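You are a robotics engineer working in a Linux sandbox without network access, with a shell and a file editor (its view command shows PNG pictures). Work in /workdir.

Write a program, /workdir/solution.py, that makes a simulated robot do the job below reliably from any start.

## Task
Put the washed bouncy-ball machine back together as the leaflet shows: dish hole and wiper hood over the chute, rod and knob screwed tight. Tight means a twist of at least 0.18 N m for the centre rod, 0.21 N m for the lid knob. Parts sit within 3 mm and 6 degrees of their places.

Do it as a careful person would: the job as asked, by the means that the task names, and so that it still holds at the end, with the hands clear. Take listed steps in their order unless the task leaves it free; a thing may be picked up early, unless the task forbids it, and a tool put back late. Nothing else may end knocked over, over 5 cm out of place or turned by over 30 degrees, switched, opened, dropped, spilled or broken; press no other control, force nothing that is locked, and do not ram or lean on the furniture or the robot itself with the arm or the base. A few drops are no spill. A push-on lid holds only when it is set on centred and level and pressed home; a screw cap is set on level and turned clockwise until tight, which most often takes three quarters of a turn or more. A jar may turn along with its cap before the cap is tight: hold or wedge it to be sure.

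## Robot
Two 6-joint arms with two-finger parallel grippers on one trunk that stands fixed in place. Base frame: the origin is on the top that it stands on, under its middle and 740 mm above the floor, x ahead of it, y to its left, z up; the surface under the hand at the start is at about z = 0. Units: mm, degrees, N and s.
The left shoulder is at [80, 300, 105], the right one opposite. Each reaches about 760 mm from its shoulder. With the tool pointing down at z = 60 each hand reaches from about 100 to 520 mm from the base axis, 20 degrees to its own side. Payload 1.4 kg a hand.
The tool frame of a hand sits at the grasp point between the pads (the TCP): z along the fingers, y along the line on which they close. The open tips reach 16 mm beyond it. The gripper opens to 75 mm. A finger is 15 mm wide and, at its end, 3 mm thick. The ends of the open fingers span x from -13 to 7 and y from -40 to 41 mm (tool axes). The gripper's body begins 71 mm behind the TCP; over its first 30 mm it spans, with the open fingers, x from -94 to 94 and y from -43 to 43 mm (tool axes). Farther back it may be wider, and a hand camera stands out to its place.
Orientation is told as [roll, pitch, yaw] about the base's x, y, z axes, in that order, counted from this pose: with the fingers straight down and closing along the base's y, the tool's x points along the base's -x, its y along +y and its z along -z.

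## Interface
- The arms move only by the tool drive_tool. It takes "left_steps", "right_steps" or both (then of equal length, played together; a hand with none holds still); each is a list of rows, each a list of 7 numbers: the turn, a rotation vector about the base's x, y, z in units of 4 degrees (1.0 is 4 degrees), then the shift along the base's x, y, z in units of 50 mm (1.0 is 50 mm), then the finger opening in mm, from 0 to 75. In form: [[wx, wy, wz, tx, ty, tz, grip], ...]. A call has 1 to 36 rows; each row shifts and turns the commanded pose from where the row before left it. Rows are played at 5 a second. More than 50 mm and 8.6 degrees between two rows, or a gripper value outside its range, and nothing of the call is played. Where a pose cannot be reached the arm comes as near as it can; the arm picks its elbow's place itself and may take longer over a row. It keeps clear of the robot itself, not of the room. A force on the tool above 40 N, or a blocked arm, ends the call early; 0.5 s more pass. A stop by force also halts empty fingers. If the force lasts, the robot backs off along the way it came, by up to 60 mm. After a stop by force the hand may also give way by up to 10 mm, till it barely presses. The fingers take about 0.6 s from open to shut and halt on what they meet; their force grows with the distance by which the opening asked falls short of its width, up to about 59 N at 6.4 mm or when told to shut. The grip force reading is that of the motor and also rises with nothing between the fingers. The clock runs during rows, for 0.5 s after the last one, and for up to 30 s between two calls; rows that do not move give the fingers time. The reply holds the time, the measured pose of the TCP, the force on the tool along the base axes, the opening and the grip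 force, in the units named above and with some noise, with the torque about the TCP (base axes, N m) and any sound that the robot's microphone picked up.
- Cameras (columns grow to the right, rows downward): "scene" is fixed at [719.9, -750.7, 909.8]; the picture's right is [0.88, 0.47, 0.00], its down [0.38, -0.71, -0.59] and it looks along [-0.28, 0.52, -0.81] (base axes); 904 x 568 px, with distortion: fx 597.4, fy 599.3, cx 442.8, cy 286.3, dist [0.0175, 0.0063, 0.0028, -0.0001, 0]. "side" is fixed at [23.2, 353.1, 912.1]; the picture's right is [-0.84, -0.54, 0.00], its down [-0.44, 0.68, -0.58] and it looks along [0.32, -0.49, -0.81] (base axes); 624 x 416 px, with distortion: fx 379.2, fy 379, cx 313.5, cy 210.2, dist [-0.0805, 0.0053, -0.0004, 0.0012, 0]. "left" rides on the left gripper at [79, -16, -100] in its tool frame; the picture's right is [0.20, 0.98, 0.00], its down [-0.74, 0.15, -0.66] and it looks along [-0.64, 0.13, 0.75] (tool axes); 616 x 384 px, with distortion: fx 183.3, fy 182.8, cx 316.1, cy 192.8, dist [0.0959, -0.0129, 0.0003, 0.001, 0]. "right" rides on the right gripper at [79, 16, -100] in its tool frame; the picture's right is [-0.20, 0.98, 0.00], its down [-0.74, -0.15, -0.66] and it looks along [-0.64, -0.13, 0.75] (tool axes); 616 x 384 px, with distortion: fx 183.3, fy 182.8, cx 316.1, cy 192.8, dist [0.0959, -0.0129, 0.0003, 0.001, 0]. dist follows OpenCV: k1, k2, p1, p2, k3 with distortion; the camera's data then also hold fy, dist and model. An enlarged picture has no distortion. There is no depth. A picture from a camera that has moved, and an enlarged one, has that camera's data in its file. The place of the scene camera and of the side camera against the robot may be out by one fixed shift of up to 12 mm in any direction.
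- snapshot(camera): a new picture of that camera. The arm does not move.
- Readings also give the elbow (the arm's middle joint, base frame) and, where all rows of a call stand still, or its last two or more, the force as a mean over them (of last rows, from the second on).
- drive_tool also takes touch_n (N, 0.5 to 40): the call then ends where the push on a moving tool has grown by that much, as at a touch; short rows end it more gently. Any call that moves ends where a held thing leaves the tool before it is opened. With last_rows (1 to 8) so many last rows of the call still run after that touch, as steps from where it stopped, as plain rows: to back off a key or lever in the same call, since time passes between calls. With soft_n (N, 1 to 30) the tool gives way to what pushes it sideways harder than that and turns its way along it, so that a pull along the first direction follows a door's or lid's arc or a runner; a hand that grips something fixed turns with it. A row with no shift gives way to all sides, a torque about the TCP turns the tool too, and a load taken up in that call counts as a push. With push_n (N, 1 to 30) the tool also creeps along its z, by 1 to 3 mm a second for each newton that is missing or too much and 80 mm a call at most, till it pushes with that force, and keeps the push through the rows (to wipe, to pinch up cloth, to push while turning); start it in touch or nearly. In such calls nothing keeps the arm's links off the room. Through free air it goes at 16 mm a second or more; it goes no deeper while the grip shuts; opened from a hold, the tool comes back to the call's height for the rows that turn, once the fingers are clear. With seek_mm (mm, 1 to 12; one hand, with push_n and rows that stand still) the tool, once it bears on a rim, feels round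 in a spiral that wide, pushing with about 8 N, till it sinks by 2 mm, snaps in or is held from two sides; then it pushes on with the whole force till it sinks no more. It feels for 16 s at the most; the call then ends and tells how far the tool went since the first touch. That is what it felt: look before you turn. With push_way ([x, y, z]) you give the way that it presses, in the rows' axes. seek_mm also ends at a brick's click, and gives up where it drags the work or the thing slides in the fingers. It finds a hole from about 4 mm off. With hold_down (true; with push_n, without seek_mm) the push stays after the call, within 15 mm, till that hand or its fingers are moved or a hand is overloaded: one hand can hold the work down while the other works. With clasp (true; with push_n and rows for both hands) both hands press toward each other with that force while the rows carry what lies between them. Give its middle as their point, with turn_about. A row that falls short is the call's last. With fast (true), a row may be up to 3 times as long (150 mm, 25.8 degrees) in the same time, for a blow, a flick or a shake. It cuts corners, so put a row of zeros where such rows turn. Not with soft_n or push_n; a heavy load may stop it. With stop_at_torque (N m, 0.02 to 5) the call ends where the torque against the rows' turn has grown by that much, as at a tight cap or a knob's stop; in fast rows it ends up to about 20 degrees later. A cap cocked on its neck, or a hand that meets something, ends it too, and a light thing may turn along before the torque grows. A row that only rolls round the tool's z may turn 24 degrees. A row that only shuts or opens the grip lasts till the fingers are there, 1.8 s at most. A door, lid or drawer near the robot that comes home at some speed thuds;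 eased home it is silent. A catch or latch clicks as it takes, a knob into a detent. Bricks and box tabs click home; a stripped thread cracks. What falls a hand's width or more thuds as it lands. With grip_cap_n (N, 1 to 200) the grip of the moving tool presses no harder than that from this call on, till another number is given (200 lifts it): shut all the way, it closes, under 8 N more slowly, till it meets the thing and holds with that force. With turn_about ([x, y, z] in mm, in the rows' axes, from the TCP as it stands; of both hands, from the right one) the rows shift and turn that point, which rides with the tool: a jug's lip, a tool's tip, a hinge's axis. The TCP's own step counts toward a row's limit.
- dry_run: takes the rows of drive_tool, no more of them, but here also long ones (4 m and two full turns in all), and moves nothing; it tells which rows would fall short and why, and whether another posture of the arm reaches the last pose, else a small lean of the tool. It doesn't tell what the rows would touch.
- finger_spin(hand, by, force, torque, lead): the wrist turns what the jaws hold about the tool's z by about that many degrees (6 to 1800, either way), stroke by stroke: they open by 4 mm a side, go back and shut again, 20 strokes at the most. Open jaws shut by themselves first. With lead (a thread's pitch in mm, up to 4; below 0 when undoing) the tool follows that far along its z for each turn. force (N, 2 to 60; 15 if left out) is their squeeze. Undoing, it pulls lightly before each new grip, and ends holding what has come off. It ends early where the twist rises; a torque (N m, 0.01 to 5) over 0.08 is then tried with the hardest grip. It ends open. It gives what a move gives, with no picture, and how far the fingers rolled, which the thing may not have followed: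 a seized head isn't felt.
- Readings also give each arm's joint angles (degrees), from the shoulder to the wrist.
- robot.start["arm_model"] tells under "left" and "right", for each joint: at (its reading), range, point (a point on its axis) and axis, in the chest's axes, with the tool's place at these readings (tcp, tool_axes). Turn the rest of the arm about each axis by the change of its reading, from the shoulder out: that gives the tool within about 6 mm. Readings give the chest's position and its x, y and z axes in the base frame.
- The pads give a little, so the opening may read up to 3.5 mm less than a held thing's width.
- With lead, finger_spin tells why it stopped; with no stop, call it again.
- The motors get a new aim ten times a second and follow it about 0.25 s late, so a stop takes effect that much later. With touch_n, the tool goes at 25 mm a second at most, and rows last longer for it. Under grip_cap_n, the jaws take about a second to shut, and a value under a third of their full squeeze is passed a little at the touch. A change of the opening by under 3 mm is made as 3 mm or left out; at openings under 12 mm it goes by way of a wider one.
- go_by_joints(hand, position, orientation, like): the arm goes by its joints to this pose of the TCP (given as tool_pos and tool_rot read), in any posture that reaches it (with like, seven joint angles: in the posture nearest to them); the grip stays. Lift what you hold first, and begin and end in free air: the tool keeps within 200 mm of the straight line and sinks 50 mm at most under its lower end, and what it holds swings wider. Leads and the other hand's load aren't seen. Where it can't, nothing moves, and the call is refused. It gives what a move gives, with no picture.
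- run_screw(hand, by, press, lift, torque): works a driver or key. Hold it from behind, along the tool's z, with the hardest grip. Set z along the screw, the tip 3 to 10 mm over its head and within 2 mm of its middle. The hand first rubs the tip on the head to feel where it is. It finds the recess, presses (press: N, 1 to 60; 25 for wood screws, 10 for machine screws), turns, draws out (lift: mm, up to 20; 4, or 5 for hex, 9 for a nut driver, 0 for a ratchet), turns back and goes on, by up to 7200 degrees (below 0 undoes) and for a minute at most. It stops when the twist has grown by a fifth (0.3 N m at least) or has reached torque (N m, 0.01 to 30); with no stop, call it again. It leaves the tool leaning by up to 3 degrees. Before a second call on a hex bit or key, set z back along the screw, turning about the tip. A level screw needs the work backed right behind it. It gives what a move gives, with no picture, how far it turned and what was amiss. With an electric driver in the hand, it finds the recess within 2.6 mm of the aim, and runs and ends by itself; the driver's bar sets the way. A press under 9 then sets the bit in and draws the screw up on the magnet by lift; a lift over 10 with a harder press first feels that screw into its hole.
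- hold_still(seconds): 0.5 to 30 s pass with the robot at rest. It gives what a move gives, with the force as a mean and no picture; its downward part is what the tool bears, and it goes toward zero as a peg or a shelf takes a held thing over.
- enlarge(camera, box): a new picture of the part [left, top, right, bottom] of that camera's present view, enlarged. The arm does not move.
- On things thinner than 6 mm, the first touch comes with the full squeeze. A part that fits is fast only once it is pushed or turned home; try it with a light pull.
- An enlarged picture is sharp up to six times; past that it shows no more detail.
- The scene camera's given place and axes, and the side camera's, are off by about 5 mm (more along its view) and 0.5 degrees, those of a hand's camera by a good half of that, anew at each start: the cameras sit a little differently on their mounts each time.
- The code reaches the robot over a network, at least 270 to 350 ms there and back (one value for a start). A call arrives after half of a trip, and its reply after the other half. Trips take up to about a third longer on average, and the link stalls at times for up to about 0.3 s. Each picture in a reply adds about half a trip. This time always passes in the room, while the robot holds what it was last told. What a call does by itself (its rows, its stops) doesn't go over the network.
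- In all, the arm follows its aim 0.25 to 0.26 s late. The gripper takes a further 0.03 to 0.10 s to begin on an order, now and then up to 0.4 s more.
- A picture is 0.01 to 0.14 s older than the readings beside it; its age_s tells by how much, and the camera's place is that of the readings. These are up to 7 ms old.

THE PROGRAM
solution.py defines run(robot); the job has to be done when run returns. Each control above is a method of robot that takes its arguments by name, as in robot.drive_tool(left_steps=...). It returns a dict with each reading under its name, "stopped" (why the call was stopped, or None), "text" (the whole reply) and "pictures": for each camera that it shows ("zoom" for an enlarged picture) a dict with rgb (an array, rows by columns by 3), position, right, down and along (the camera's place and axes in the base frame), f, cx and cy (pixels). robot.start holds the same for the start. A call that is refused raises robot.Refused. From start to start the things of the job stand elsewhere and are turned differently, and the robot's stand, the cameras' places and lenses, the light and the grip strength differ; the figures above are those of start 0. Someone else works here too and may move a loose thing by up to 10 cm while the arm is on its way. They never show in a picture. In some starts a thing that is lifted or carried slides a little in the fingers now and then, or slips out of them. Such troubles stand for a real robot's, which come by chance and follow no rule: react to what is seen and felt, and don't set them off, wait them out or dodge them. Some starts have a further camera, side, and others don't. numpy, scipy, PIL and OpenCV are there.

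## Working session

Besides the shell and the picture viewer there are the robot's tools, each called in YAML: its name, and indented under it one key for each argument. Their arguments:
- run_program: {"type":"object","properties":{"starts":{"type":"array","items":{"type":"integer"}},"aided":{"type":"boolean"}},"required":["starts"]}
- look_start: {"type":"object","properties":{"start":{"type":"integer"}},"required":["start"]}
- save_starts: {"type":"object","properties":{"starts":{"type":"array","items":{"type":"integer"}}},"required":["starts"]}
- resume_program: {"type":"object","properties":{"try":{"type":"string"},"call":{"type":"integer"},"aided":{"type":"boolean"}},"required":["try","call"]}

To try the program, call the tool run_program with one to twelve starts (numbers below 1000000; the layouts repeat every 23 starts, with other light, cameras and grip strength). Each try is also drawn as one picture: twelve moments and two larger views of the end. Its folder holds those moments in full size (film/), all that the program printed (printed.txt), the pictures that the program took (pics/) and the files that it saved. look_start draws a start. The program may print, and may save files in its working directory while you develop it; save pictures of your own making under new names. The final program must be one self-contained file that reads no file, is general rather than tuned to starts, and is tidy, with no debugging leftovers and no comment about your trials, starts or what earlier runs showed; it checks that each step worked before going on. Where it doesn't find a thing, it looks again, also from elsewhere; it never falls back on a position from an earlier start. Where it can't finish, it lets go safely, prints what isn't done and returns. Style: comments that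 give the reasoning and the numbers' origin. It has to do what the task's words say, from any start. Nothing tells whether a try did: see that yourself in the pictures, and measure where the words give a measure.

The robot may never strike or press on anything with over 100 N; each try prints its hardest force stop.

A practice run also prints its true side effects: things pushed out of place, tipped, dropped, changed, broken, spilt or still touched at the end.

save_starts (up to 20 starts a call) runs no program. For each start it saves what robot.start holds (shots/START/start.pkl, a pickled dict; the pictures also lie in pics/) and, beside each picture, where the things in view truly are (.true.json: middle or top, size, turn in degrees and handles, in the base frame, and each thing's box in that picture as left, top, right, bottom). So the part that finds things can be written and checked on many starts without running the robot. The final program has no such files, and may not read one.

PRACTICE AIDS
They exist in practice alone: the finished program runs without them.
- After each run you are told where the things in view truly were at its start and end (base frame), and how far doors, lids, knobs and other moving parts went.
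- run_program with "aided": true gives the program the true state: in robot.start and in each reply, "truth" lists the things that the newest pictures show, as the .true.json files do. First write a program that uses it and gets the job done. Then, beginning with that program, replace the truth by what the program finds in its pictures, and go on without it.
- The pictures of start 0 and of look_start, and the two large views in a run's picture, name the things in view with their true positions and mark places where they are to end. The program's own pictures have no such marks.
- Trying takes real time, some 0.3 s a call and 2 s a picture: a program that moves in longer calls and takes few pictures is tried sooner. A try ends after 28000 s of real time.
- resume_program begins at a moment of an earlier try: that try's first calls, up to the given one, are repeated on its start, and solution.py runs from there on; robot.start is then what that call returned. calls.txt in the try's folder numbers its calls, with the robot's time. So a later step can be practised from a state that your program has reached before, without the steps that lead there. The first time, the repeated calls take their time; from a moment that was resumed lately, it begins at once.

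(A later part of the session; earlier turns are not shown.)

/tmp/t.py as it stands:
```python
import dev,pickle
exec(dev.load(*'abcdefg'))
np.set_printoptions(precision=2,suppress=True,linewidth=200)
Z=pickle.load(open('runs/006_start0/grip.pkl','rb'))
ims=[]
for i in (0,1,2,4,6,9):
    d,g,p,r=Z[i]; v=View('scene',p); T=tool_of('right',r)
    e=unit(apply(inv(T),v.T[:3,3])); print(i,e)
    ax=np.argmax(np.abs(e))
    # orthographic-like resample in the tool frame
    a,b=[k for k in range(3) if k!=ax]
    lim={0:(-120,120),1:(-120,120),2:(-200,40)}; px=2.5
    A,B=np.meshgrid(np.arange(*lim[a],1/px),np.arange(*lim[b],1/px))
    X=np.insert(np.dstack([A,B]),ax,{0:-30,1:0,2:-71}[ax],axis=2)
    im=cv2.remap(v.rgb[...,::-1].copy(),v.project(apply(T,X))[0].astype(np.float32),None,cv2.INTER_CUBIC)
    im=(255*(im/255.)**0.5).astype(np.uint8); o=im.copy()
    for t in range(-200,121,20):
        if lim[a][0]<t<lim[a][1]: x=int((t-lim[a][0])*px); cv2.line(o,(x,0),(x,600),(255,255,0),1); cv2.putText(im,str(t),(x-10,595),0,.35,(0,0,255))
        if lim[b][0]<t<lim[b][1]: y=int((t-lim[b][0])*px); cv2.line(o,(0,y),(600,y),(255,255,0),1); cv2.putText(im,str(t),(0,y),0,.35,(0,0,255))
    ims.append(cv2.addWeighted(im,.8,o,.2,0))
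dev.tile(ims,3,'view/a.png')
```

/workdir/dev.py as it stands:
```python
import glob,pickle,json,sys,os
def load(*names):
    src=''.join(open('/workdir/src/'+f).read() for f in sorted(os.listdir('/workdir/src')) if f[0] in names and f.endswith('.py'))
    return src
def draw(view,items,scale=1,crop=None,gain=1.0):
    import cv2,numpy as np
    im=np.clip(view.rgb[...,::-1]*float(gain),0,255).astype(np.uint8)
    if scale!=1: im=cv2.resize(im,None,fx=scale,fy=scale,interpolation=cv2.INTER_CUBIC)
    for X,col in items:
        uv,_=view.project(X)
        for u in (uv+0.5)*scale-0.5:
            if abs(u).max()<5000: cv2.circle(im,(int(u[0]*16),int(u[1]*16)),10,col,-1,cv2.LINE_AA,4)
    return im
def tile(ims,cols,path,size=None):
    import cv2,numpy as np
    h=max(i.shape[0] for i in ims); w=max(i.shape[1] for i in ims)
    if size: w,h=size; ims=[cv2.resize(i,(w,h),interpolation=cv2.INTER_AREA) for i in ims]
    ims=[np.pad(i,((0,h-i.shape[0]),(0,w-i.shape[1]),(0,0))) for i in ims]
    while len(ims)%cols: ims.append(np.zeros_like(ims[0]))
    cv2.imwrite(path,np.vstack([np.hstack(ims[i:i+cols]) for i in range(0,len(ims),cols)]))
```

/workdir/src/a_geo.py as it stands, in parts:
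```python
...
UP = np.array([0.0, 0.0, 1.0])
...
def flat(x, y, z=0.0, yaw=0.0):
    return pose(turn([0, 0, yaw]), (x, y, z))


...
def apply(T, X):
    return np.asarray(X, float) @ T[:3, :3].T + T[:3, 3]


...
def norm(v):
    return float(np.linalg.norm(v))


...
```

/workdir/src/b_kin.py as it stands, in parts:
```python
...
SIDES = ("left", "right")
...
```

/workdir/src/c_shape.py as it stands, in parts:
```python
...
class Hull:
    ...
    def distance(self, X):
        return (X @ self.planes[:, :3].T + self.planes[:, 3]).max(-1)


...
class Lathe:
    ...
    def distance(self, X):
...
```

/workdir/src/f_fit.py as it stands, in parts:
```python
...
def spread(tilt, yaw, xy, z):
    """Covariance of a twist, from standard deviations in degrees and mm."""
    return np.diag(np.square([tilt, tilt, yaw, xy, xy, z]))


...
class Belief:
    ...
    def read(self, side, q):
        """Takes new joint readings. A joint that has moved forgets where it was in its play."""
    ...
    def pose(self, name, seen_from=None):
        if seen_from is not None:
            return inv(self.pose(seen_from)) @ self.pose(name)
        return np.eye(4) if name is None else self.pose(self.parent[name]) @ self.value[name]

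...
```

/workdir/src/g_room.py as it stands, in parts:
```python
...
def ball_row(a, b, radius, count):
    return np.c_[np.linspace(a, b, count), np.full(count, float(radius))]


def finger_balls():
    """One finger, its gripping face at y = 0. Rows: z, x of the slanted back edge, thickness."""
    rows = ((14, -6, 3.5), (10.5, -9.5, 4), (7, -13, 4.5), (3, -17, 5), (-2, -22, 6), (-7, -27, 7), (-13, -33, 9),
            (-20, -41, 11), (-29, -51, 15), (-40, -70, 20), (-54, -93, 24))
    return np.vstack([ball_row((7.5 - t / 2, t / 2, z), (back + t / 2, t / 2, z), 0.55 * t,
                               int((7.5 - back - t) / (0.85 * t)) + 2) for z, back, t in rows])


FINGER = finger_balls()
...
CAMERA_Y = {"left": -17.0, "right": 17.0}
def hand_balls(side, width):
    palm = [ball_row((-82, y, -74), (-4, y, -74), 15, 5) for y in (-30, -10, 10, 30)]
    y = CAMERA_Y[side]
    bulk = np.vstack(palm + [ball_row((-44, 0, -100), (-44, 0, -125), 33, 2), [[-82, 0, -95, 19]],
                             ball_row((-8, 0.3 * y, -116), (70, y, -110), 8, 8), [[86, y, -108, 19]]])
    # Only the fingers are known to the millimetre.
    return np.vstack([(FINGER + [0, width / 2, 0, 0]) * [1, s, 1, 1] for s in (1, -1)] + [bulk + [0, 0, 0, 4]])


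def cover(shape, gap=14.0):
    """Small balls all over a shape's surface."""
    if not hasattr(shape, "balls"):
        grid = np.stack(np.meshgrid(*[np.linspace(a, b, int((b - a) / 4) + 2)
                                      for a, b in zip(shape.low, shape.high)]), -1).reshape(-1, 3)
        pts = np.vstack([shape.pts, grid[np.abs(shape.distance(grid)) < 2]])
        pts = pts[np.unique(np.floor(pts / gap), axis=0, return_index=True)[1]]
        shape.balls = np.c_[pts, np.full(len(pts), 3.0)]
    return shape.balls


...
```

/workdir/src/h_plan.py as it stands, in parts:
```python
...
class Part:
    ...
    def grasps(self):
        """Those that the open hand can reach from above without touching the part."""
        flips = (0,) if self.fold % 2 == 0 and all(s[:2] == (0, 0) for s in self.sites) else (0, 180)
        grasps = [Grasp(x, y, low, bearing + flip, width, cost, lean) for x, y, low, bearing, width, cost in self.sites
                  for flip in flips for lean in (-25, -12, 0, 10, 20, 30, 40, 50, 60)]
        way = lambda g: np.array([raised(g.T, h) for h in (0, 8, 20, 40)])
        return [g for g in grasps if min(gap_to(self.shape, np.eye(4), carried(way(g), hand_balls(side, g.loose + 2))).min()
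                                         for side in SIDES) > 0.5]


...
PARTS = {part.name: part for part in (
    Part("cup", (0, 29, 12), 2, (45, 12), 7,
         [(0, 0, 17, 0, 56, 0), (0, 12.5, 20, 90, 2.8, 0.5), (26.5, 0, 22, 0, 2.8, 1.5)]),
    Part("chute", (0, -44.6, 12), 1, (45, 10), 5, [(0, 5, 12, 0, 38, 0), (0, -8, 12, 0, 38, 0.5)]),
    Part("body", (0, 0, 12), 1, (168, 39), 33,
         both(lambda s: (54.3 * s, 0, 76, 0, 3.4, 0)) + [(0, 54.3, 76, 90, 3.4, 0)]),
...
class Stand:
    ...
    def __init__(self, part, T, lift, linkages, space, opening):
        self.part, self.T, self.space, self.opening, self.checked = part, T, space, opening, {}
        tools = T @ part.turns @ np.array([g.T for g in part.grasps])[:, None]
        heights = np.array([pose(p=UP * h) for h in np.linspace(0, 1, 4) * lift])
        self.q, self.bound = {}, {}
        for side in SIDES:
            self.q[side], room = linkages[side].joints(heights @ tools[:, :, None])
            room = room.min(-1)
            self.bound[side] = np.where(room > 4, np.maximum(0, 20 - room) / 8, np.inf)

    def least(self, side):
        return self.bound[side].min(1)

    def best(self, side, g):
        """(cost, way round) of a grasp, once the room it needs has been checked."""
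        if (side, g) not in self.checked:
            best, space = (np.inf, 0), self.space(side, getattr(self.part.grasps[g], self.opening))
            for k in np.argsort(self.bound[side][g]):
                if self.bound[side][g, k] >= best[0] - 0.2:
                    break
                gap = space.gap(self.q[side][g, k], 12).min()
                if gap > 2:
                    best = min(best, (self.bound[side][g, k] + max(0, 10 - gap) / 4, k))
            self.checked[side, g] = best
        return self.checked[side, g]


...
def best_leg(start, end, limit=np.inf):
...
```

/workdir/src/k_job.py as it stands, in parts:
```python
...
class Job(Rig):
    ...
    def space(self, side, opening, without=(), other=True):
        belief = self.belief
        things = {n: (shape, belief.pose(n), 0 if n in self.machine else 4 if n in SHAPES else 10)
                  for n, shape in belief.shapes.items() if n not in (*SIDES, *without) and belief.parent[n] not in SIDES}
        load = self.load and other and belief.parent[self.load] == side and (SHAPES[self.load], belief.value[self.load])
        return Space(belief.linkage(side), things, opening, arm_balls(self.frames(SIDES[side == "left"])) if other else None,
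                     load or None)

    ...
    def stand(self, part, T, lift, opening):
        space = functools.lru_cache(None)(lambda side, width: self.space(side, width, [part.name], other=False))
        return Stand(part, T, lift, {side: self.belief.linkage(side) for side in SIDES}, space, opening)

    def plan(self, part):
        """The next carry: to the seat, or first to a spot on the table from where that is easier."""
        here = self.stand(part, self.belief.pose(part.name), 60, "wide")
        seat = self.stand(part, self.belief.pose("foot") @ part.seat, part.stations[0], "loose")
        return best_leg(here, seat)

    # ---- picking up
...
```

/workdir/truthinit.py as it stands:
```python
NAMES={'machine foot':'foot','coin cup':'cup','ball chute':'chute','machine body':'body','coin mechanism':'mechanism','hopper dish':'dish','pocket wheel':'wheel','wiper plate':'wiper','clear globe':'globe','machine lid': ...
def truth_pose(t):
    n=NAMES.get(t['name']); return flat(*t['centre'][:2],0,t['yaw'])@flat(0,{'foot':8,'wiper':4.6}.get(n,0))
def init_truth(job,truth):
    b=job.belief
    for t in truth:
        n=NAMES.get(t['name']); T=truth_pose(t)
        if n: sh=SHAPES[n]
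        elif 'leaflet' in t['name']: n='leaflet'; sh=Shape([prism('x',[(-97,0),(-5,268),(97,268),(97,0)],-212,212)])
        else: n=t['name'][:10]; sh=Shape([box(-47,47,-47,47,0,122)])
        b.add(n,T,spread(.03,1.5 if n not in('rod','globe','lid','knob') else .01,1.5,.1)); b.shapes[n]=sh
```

View /workdir/view/a.png

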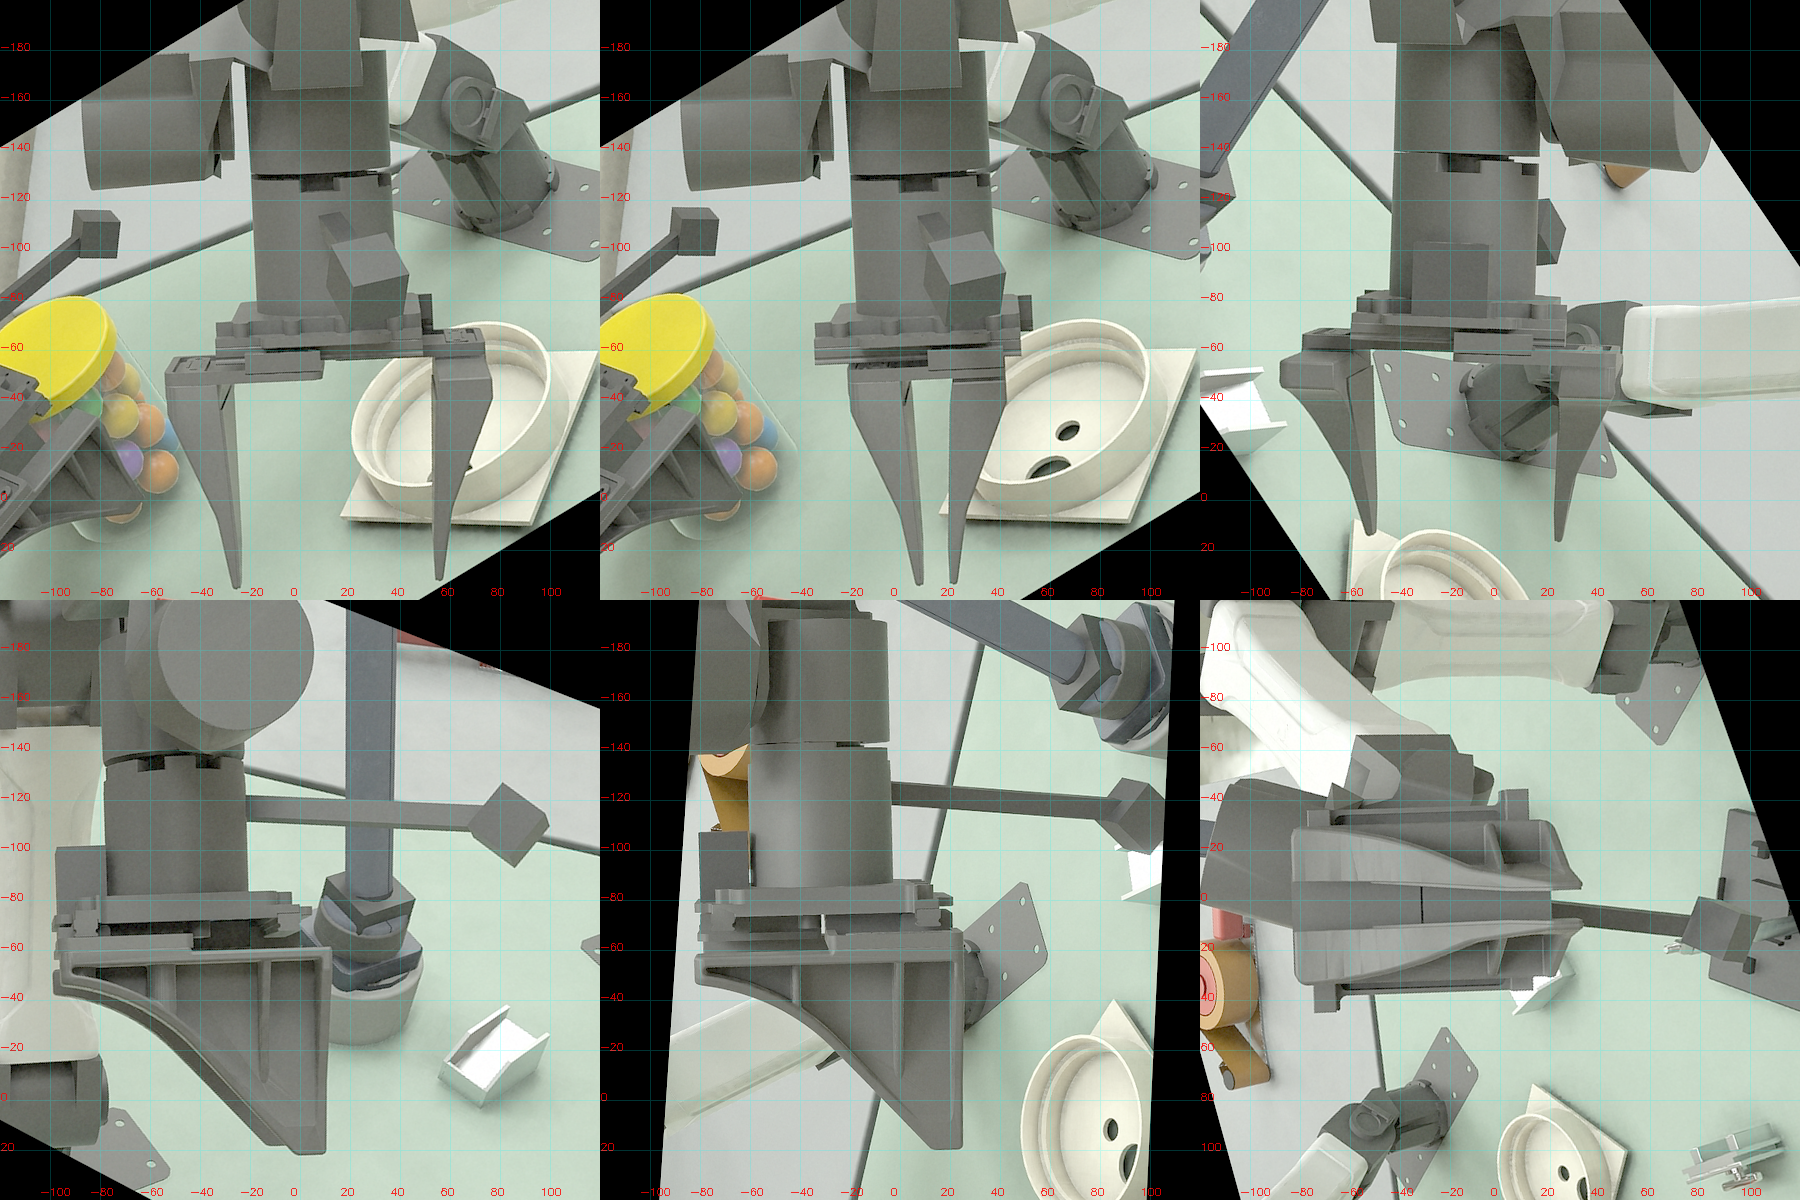

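```bash
cd /workdir; cp /tmp/t.py /tmp/grip.py; python3 - <<'E'
s=open('src/g_room.py').read()
a=s.index('    palm = [ball_row'); b=s.index('def cover')
s=s[:a]+'''    palm = [ball_row((-80, y, -74), (-13, y, -74), 14, 5) for y in (-30, -10, 10, 30)]
    y = CAMERA_Y[side]
    bulk = np.vstack(palm + [ball_row((-44, 0, -98), (-44, 0, -130), 31, 3), [[-82, 0, -95, 19]],
                             ball_row((-8, 0.3 * y, -120), (70, y, -113), 6.5, 10), [[86, y, -109, 16]]])
    # Only the fingers are known to the millimetre.
    return np.vstack([(FINGER + [0, width / 2, 0, 0]) * [1, s, 1, 1] for s in (1, -1)] + [bulk + [0, 0, 0, 2]])


'''+s[b:]
s=s.replace("(-40, -70, 20), (-54, -93, 24))","(-40, -64, 20), (-54, -94, 23))")
open('src/g_room.py','w').write(s)
s=open('src/h_plan.py').read()
s=s.replace('''(45, 12), 7,
         [(0, 0, 17, 0, 56, 0), (0, 12.5, 20, 90, 2.8, 0.5), (26.5, 0, 22, 0, 2.8, 1.5)]),''','''(30, 12), 7, [(0, 0, 17, 0, 56, 0), (0, 0, 24, 0, 56, 0.3), (0, 6, 24, 0, 56, 0.6)]),''')
s=s.replace("(45, 10), 5, [(0, 5, 12, 0, 38, 0), (0, -8, 12, 0, 38, 0.5)]","(30, 10), 5, [(0, 5, 12, 0, 38, 0), (0, 0, 21, 0, 38, 0.3), (0, -10, 17, 0, 38, 0.6)]")
s=s.replace("np.maximum(0, 20 - room) / 8","np.maximum(0, 14 - room) / 4")
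s=s.replace("max(0, 10 - gap) / 4","max(0, 8 - gap) / 4")
s=s.replace("(-25, -12, 0, 10, 20, 30, 40, 50, 60)","(-30, -20, -10, 0, 10, 20, 30, 40, 50, 60)")
open('src/h_plan.py','w').write(s)

s=open('src/k_job.py').read()
s=s.replace('''        return best_leg(here, seat)
''','''        direct = best_leg(here, seat)
        # Setting the part down on the way counts as much as a few awkward grasps.
        best, limit = direct, direct.cost - 4 if direct else np.inf
        own = np.array([g.cost for g in part.grasps])
        if limit < 0:
            return direct
        ends = [{side: own + [end.best(side, g)[0] for g in range(len(own))] for side in SIDES} for end in (here, seat)]
        ways = []
        for x, y, cost in self.free_spots(part):
            for yaw in range(0, 360 // part.fold, 30):
                spot = self.stand(part, flat(x, y, 0, yaw), 60, "wide")
                ways.append((cost + sum(min((end[side] + spot.least(side)).min() for side in SIDES) for end in ends),
                             cost, spot))
        for bound, cost, spot in sorted(ways, key=lambda way: way[0])[:60]:
            if bound >= limit - 0.3:
                break
            first = best_leg(here, spot, limit - cost)
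            second = first and best_leg(spot, seat, limit - cost - first.cost)
            if second:
                best, limit = first, cost + first.cost + second.cost
        return best

    def free_spots(self, part):
        """(x, y, cost) of places to set a part down: between where things stood, so surely on the table."""
        X = np.stack(np.meshgrid(np.arange(120, 560, 15), np.arange(-450, 451, 15), [10.0]), -1).reshape(-1, 3)
        X = X[self.table.distance(X) < 0]
        room = np.full(len(X), 90.0)
        for shape, T, pad in self.space("left", 75, [part.name], other=False).things.values():
            room = np.minimum(room, Hull(apply(T, shape.corners) * [1, 1, 100] - 100 * UP).distance(X) - pad)
        room -= np.linalg.norm(part.shape.corners[:, :2], axis=1).max()
        spots = []
        for i in np.argsort(-room):
            if room[i] > 8 and all(norm(X[i, :2] - spot[:2]) > 55 for spot in spots):
                spots.append((*X[i, :2], max(0, 30 - room[i]) / 15))
        return spots
''')
s=s.replace("room = np.full(len(X), 90.0)","room = np.full(len(X), 150.0)")
open('src/k_job.py','w').write(s)
E
cat >> truthinit.py <<'E'
    job.table=Hull([(*c[:2],z) for n in b.shapes if n in SHAPES for c in apply(b.pose(n),b.shapes[n].corners) for z in(-50,50)])
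E
cat > plantest.py <<'E'
import dev,pickle,json,glob,time
exec(dev.load(*'abcdefghik')); exec(open('truthinit.py').read())
np.set_printoptions(precision=2,suppress=True,linewidth=200)
class R: pass
for S in range(23):
    r=R(); r.start=pickle.load(open(f'shots/{S}/start.pkl','rb'))
    tr={}
    for f in glob.glob(f'shots/{S}/pics/*.true.json'):
        for t in json.load(open(f))['things']: tr[t['name']]=t
    j=Job(r); init_truth(j,tr.values()); line='%2d'%S; t=time.time()
    for n,p in PARTS.items():
        if n not in j.belief.at: line+=' %s:??'%n[:4]; continue
        line+=' %s:'%n[:4]
        for k in range(3):
            leg=j.plan(p)
            line+=('--' if leg is None else '%s%d/%.0f'%(leg.side[0],leg.grasp.lean,leg.cost))
            if leg is None or leg.goal[2,3]>5: break
            j.belief.value[n]=leg.goal; line+='>'
        j.belief.add(n,p.seat,spread(1,1,1,1),'foot'); j.machine.append(n)
    print(line,round(time.time()-t,1),flush=True)
E
time python3 plantest.py
```

```text
 0 cup:r10/0>r-10/1 chut:r40/1 body:r60/2>r60/2 mech:l20/0>r30/1 dish:l10/0>r30/1 whee:r30/1 wipe:r50/3 rod:r50/2 glob:r50/5 lid:r50/2 knob:r50/2 2.8
 1 cup:r50/2 chut:r40/2>l40/1 body:l40/1>l50/2 mech:l30/1 dish:l0/0>l30/1 whee:l30/1 wipe:r20/2 rod:l40/1 glob:r50/3 lid:r50/2 knob:l50/2 1.2
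 2 cup:-- chut:l50/3 body:l50/2 mech:l20/1 dish:l10/0>l30/1 whee:r30/1 wipe:r0/0>r40/2 rod:r40/1 glob:r50/3 lid:r50/2 knob:r50/2 1.5
 3 cup:l50/2 chut:l0/0>l0/4 body:l60/2 mech:l0/2>l50/2 dish:l30/1 whee:l10/0>l30/1 wipe:r10/0>l30/2 rod:l50/2 glob:r20/0>l50/3 lid:l50/2 knob:l50/2 3.9
 4 cup:r40/3 chut:-- body:l20/0>r50/2 mech:r20/1 dish:r30/1 whee:r30/1 wipe:r20/3 rod:r40/1 glob:r50/3 lid:r50/2 knob:r50/2 0.8
 5 cup:r-10/4 chut:l40/1 body:l60/2 mech:r30/1 dish:r30/1 whee:r30/1 wipe:r40/2 rod:r40/1 glob:r50/3 lid:r50/2 knob:r50/2 0.4
 6 cup:l-10/4 chut:l40/1 body:l20/0>l50/2 mech:r30/1 dish:l30/1 whee:r0/0>l30/1 wipe:l50/3 rod:r40/1 glob:r20/0>l50/3 lid:r50/2 knob:r50/2 1.7
 7 cup:l-20/2 chut:l-10/1 body:-- mech:r20/1>l20/0 dish:l30/1 whee:l30/1 wipe:l30/3 rod:l40/1 glob:l50/4 lid:l50/2 knob:l50/2 0.9
 8 cup:r-10/4 chut:l50/2>r-10/1 body:l20/0>l50/2 mech:l20/1>r30/1 dish:l40/2 whee:r30/1 wipe:-- rod:r40/1 glob:r50/3 lid:r50/2 knob:r50/2 1.5
 9 cup:l0/0>r-30/4 chut:r40/1 body:l50/2 mech:r40/1 dish:l40/1 whee:l30/1 wipe:r0/0>l30/2 rod:l50/2 glob:r20/0>l50/3 lid:r50/2 knob:r50/2 1.5
10 cup:-- chut:r40/3 body:l60/3 mech:r30/1>l30/1 dish:l30/1 whee:r0/0>r30/1 wipe:r30/3 rod:r40/1 glob:r50/3 lid:r50/2 knob:l50/2 1.8
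11 cup:r-10/1 chut:r30/2 body:l40/1>r40/1 mech:r30/1 dish:r30/1 whee:r30/1 wipe:r40/4>l50/3 rod:r40/1 glob:r50/3 lid:r50/2 knob:r50/2 0.7
12 cup:-- chut:l0/0>l40/1 body:r40/1 mech:l10/0>r30/1 dish:l40/4 whee:r-20/4 wipe:r10/0>r30/2 rod:r40/1 glob:r50/3 lid:r50/2 knob:r50/2 2.1
13 cup:l-30/6 chut:l10/0>l-10/1 body:l20/0>l60/3 mech:-- dish:l30/3 whee:l40/1 wipe:l0/0>l40/2 rod:l50/2 glob:-- lid:l50/3 knob:l50/3 1.6
14 cup:l40/2 chut:-- body:l40/1 mech:l40/3 dish:l0/0>r40/1 whee:l30/1 wipe:l30/4 rod:r40/1 glob:-- lid:r50/2 knob:l50/2 1.5
15 cup:r-10/3 chut:r0/3 body:l30/2>r50/2 mech:r20/1 dish:r30/1 whee:r30/1 wipe:-- rod:r40/1 glob:-- lid:r50/2 knob:r50/2 0.9
16 cup:l-20/1 chut:r50/3>r0/4 body:l50/2 mech:l40/1 dish:l40/1 whee:r0/0>l30/1 wipe:r30/2 rod:r40/1 glob:r50/3 lid:r50/2 knob:r50/2 1.6
17 cup:-- chut:l30/1>l30/2 body:l20/0>r60/2 mech:l0/1>l30/1 dish:l30/1 whee:r30/1 wipe:r40/5 rod:r40/1 glob:r50/3 lid:r50/2 knob:l50/2 1.9
18 cup:r-10/2 chut:r-10/1>r40/1 body:r50/2>r40/1 mech:l50/2 dish:r40/2 whee:r30/1 wipe:r30/2 rod:r40/1 glob:r50/4 lid:r50/2 knob:r50/2 0.6
19 cup:-- chut:r10/0>r0/2 body:l30/1>r40/1 mech:l50/2 dish:l0/0>r30/1 whee:r30/3 wipe:r20/3 rod:r40/1 glob:r50/3 lid:r50/2 knob:r50/2 1.4
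20 cup:l50/2 chut:l30/1>r-10/2 body:l40/1 mech:l40/1 dish:l30/1 whee:r0/0>r30/1 wipe:r30/3 rod:r40/1 glob:r50/3 lid:r50/2 knob:r50/2 1.2
21 cup:r10/0>r-10/1 chut:-- body:l20/0>l50/2 mech:l30/1>r20/0 dish:l30/1 whee:r30/1 wipe:r40/3 rod:r40/1 glob:r50/3 lid:r50/2 knob:r50/2 1.8
22 cup:l-10/3 chut:l40/2 body:l30/1>l40/1 mech:l30/1>r40/1 dish:l30/4 whee:l30/1 wipe:r20/0>l30/2 rod:l50/2 glob:l50/3 lid:l50/2 knob:l50/2 1.0
real	0m35.770s
user	0m33.831s
sys	0m2.095s
```

```bash
cd /workdir; ls; wc -l src/*.py
```

```text
armfit.pkl
armfit.py
armmodel.py
calib0.py
cams0.pkl
data0.py
dev.py
dims.json
dims.py
dims1.json
fingerfit.py
old
pics
plantest.py
runs
sheet.py
shots
solution.py
src
start0
truthinit.py
view
   82 src/a_geo.py
  100 src/b_kin.py
  139 src/c_shape.py
   94 src/d_parts.py
   95 src/e_view.py
  237 src/f_fit.py
  159 src/g_room.py
  111 src/h_plan.py
  123 src/i_rig.py
  193 src/k_job.py
 1333 total
```

```bash
cd /workdir; cat src/a_geo.py src/b_kin.py src/c_shape.py
```

```text
import copy
import functools

import cv2
import numpy as np
from scipy.linalg import block_diag
from scipy.spatial import ConvexHull
from scipy.spatial.transform import Rotation

UP = np.array([0.0, 0.0, 1.0])


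# ---------------------------------------------------------------- poses
# A pose is a 4 x 4 matrix in mm. A twist is [turn (degrees), shift (mm)].

def pose(R=None, p=(0, 0, 0)):
    T = np.eye(4)
    if R is not None:
        T[:3, :3] = R
    T[:3, 3] = p
    return T


def turn(w):
    """Rotation matrix of a rotation vector in degrees."""
    return cv2.Rodrigues(np.radians(np.asarray(w, float)))[0]


def turn_of(R):
    return np.degrees(Rotation.from_matrix(R).as_rotvec())


def flat(x, y, z=0.0, yaw=0.0):
    return pose(turn([0, 0, yaw]), (x, y, z))


def inv(T):
    return pose(T[:3, :3].T, -T[:3, :3].T @ T[:3, 3])


def apply(T, X):
    return np.asarray(X, float) @ T[:3, :3].T + T[:3, 3]


def shifted(T, v):
    return pose(T[:3, :3], T[:3, 3] + v)


def raised(T, dz):
    return shifted(T, UP * dz)


def twisted(T, d, about=None):
    """T after the twist d (base axes) about a point, by default its own origin."""
    c = T[:3, 3] if about is None else np.asarray(about, float)
    R = turn(d[:3])
    return pose(R @ T[:3, :3], R @ (T[:3, 3] - c) + c + d[3:])


def twist_to(A, B):
    """The twist about A's origin that takes A to B."""
    return np.r_[turn_of(B[:3, :3] @ A[:3, :3].T), B[:3, 3] - A[:3, 3]]


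def yaw_of(T):
    return np.degrees(np.arctan2(T[1, 0] - T[0, 1], T[0, 0] + T[1, 1]))


def tilt_of(T):
    return np.degrees(np.arccos(np.clip(T[2, 2], -1, 1)))


def wrap(a, period=360.0):
    return (a + period / 2) % period - period / 2


def norm(v):
    return float(np.linalg.norm(v))


def unit(v):
    return v / np.maximum(np.linalg.norm(v, axis=-1, keepdims=True), 1e-9)


# ---------------------------------------------------------------- arm kinematics
# Link sizes as worked out from robot.start["arm_model"]. The six joints are counted in the
# right arm's sense; the left arm reports its 1st, 5th and 6th joint mirrored.

SIDES = ("left", "right")
BASE = {"left": np.array([60.0, 300.0, 105.0]), "right": np.array([60.0, -300.0, 105.0])}
SHOULDER_OUT, UPPER, FORE, FORE_OFF, WRIST, HAND, TCP_OFF = 20.0, 264.0, 245.0, 60.0, 74.0, 166.3, 44.0
JOINT_RANGE = {"right": np.array([[-148, -88, 2, -88, -88, -118], [173, 118, 175, 88, 88, 118]], float),
               "left": np.array([[-173, -88, 2, -88, -88, -118], [148, 118, 175, 88, 88, 118]], float)}
TOOL_DOWN = np.diag([-1.0, 1.0, -1.0])


def joints_of(side, reading):
    q = np.delete(np.array(reading[side + "_joint angles"], float), 2) - [0, 0, 0, 0, 90, 0]
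    return q * [-1, 1, 1, 1, -1, -1] if side == "left" else q


def tool_of(side, reading):
    R = Rotation.from_euler("xyz", reading[side + "_tool_rot"], degrees=True).as_matrix()
    return pose(R @ TOOL_DOWN, reading[side + "_tool_pos"])


def chain(side, q):
    """Frames (7, ..., 4, 4) of the six links, each with its origin on its joint, and of the tool."""
    q = np.radians(np.asarray(q, float))
    steps = ((2, BASE[side]), (1, (SHOULDER_OUT, 0, 0)), (1, (0, 0, UPPER)),
             (1, (-FORE_OFF, 0, FORE)), (0, (0, 0, WRIST)), (2, (0, 0, 0)))
    T, frames = np.eye(4), []
    for k, (axis, place) in enumerate(steps):
        i, j = (axis + 1) % 3, (axis + 2) % 3
        step = np.tile(pose(p=place), q.shape[:-1] + (1, 1))
        step[..., i, i] = step[..., j, j] = np.cos(q[..., k])
        step[..., j, i] = np.sin(q[..., k])
        step[..., i, j] = -step[..., j, i]
        T = T @ step
        frames.append(T)
    return np.array(frames + [T @ pose(p=(TCP_OFF, 0, HAND))])


def jacobian(side, q):
    """The tool's twist for a degree of each joint."""
    frames = chain(side, q)
    axes = frames[np.arange(6), :3, [2, 1, 1, 1, 0, 2]]
    return np.vstack([axes.T, np.radians(np.cross(axes, frames[6, :3, 3] - frames[:6, :3, 3])).T])


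def gravity(side, q):
    """Rough torque (N m) of the arm's weight on each joint; it only shapes the sag that is learnt."""
    frames = chain(side, q)
    axes = frames[np.arange(6), :3, [2, 1, 1, 1, 0, 2]]
    torque = np.zeros(6)
    for link, at, kg in ((1, (0, 0, 132), 1.4), (2, (-50, 0, 130), 1.0), (3, (-30, 0, 50), 0.45),
                         (4, (0, 0, 10), 0.4), (5, (9, 0, 76), 0.7)):
        moment = np.cross(apply(frames[link], at) - frames[:6, :3, 3], -9.81e-3 * kg * UP)
        torque[:link + 1] += (axes * moment).sum(1)[:link + 1]
    return torque


def solve_joints(side, T, offset=0.0):
    """Joint readings for tool poses (..., 4, 4), elbow up, and the least room to a joint's end."""
    x, z = T[..., :3, 0], T[..., :3, 2]
    w = T[..., :3, 3] - TCP_OFF * x - HAND * z - BASE[side]
    q1 = np.arctan2(w[..., 1], w[..., 0])
    c, s = np.cos(q1), np.sin(q1)
    ahead, across = (lambda v: c * v[..., 0] + s * v[..., 1]), (lambda v: c * v[..., 1] - s * v[..., 0])
    pitch = np.arctan2(ahead(z), z[..., 2]) % (2 * np.pi)
    q5 = -np.arcsin(np.clip(across(z), -1, 1))
    q6 = np.arctan2(across(x), across(T[..., :3, 1]))
    r = ahead(w) - SHOULDER_OUT - WRIST * np.sin(pitch)
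    h = w[..., 2] - WRIST * np.cos(pitch)
    fore = np.hypot(FORE, FORE_OFF)
    cos_bend = (r * r + h * h - UPPER ** 2 - fore ** 2) / (2 * UPPER * fore)
    bend = np.arccos(np.clip(cos_bend, -1, 1))
    q2 = np.arctan2(r, h) - np.arctan2(fore * np.sin(bend), UPPER + fore * np.cos(bend))
    q3 = bend + np.arctan2(FORE_OFF, FORE)
    q = np.degrees(np.stack([q1, q2, q3, pitch - q2 - q3, q5, q6], -1)) - offset
    low, high = JOINT_RANGE[side]
    room = np.minimum(q - low, high - q).min(-1)
    # A nearly straight elbow counts as a joint's end as well.
    room = np.minimum(room, np.degrees(bend) - 18)
    return q, np.where(np.abs(cos_bend) < 1, room, -90.0)


class Linkage:
    """An arm as it truly stands: its base displaced, and each joint off its reading by an offset."""

    def __init__(self, side, base=np.eye(4), offset=0.0):
        self.side, self.base, self.offset = side, base, offset

    def frames(self, q):
        return self.base @ chain(self.side, q + self.offset)

    def joints(self, T):
        return solve_joints(self.side, inv(self.base) @ T, self.offset)

    def as_read(self, T):
        """What the robot reads when the tool is truly at T."""
        return chain(self.side, self.joints(T)[0])[6]


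# ---------------------------------------------------------------- solids and shapes
# A shape is a union of convex hulls and lathed solids. It gives three things: its edges (to
# fit it to pictures), its triangles (to tell what hides what) and distances (to keep clear).

STEP = 1.5  # mm between the samples on an edge


class Hull:
    def __init__(self, corners):
        h = ConvexHull(np.array(corners, float))
        self.tris = h.points[h.simplices]
        self.planes = np.unique(h.equations.round(6), axis=0)
        self.cones, pts, tan = [], [], []
        for i, others in enumerate(h.neighbors):
            for k, j in enumerate(others):
                if i < j and h.equations[i, :3] @ h.equations[j, :3] < 0.999:
                    a, b = np.delete(self.tris[i], k, 0)
                    n = max(1, int(norm(b - a) / STEP))
                    pts.append(a + np.outer((np.arange(n) + 0.5) / n, b - a))
                    tan.append(np.tile(unit(b - a), (n, 1)))
        self.pts, self.tan = np.vstack(pts), np.vstack(tan)

    def distance(self, X):
        return (X @ self.planes[:, :3].T + self.planes[:, 3]).max(-1)


def ring(r, z, at=(0, 0)):
    """Samples and tangents of a level circle."""
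    a = np.linspace(0, 2 * np.pi, max(12, int(2 * np.pi * r / STEP)), endpoint=False)
    c, s = np.cos(a), np.sin(a)
    return np.c_[at[0] + r * c, at[1] + r * s, z + 0 * a], np.c_[-s, c, 0 * a]


class Lathe:
    """A closed outline of (radius, z) corners, turned about the z axis."""

    def __init__(self, outline):
        self.a = np.array(outline, float)
        self.b = np.roll(self.a, -1, 0)
        n = 32 if self.a[:, 0].max() > 25 else 14
        angles = np.linspace(0, 2 * np.pi, n + 1)
        rim = lambda r, z: np.c_[r * np.cos(angles), r * np.sin(angles), z + 0 * angles]
        tris, rings, self.cones = [], [], []
        for before, a, b in zip(np.roll(self.a, 1, 0), self.a, self.b):
            A, B = rim(*a), rim(*b)
            if a[0] > 0:
                tris.append(np.stack([A[:-1], A[1:], B[1:]], 1))
                if unit(a - before) @ unit(b - a) < 0.94:
                    rings.append(ring(*a))
            if b[0] > 0:
                tris.append(np.stack([A[:-1], B[1:], B[:-1]], 1))
            if a[1] != b[1] and min(a[0], b[0]) > 0:
                self.cones.append((*a, *b))
        self.tris = np.vstack(tris)
        self.pts, self.tan = (np.vstack(part) for part in zip(*rings))

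    def distance(self, X):
        p = np.stack([np.hypot(X[..., 0], X[..., 1]), X[..., 2]], -1)[..., None, :] - self.a
        e = self.b - self.a
        t = np.clip((p * e).sum(-1) / (e * e).sum(-1), 0, 1)
        d = np.linalg.norm(p - t[..., None] * e, axis=-1)[..., self.a[:, 0] + self.b[:, 0] > 0].min(-1)
        spans = (p[..., 1] > 0) != (p[..., 1] > e[:, 1])
        outward = p[..., 0] < e[:, 0] * p[..., 1] / np.where(e[:, 1] == 0, 1, e[:, 1])
        return np.where((spans & outward).sum(-1) % 2 == 1, -d, d)


def box(x0, x1, y0, y1, z0, z1):
    return Hull([(x, y, z) for x in (x0, x1) for y in (y0, y1) for z in (z0, z1)])


def prism(axis, outline, a, b):
    """A convex outline (in the two other axes, in their order) drawn out along an axis."""
    return Hull([np.insert(np.array(p, float), "xyz".index(axis), e) for p in outline for e in (a, b)])


class Shape:
    def __init__(self, solids, marks=(), clear=False):
        """marks: further (samples, tangents) that lie on the surface, such as the rims of holes."""
        self.solids, self.clear = solids, clear
        self.tris = np.vstack([s.tris for s in solids])
        self.cones = [c for s in solids for c in s.cones]
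        pts, tan = np.vstack([s.pts for s in solids]), np.vstack([s.tan for s in solids])
        # Where solids meet flush, the material fills half or all of a small circle round the edge.
        u = unit(np.cross(tan, [0.31, 0.57, 0.76]))
        v = np.cross(tan, u)
        angles = np.linspace(0.05, 0.05 + 2 * np.pi, 24, endpoint=False)
        filled = sum(self.distance(pts + 0.05 * (np.cos(a) * u + np.sin(a) * v)) < 0 for a in angles)
        real = (filled != 12) & (filled < 24)
        self.pts = np.vstack([pts[real]] + [m[0] for m in marks])
        self.tan = np.vstack([tan[real]] + [m[1] for m in marks])
        corners = self.tris.reshape(-1, 3)
        self.low, self.high = corners.min(0), corners.max(0)
        self.middle = (self.low + self.high) / 2
        self.radius = np.linalg.norm(corners - self.middle, axis=1).max()
        self.corners = corners[ConvexHull(corners).vertices]

    def distance(self, X):
        return np.min([s.distance(X) for s in self.solids], 0)

    def edges(self, eye):
        """Edge samples and tangents, with the outlines that round faces show to this eye."""
        pts, tan = [self.pts], [self.tan]
        far, bearing = np.hypot(eye[0], eye[1]), np.arctan2(eye[1], eye[0])
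        for r0, z0, r1, z1 in self.cones:
            reach = (r0 + (r1 - r0) * (eye[2] - z0) / (z1 - z0)) / max(far, 1e-6)
            n = int(np.hypot(r1 - r0, z1 - z0) / STEP)
            if abs(reach) < 1 and n > 0:
                for a in (bearing - np.arccos(reach), bearing + np.arccos(reach)):
                    A, B = (np.array([r * np.cos(a), r * np.sin(a), z]) for r, z in ((r0, z0), (r1, z1)))
                    pts.append(A + np.outer((np.arange(n) + 0.5) / n, B - A))
                    tan.append(np.tile(unit(B - A), (n, 1)))
        return np.vstack(pts), np.vstack(tan)


def hidden(X, eye, tris, slack=1.2):
    """Which points lie more than slack mm behind one of the triangles, seen from eye."""
    out = np.zeros(len(X), bool)
    if len(X) == 0 or len(tris) == 0:
        return out
    V = tris - eye
    det = np.linalg.det(V)
    V, det = V[np.abs(det) > 1], det[np.abs(det) > 1]
    # A ray meets a triangle where it is a mix of the rays to the corners with no negative share.
    rows = [(np.cross(V[:, (k + 1) % 3], V[:, (k + 2) % 3]) / det[:, None]).T.astype(np.float32) for k in range(3)]
    D = X - eye
    D = (D - slack * unit(D)).astype(np.float32)
    for i in range(0, len(X), 256):
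        a, b, c = (D[i:i + 256] @ m for m in rows)
        out[i:i + 256] = ((np.minimum(np.minimum(a, b), c) > 0) & (a + b + c > 1)).any(1)
    return out


def behind_balls(X, eye, balls):
    """Which points lie behind one of the balls (x, y, z, radius), seen from eye."""
    C, far = balls[:, :3] - eye, np.linalg.norm(X - eye, axis=1)
    along = unit(X - eye) @ C.T
    return (((C * C).sum(1) - along ** 2 < balls[:, 3] ** 2) & (along > 0) & (along < far[:, None])).any(1)
```

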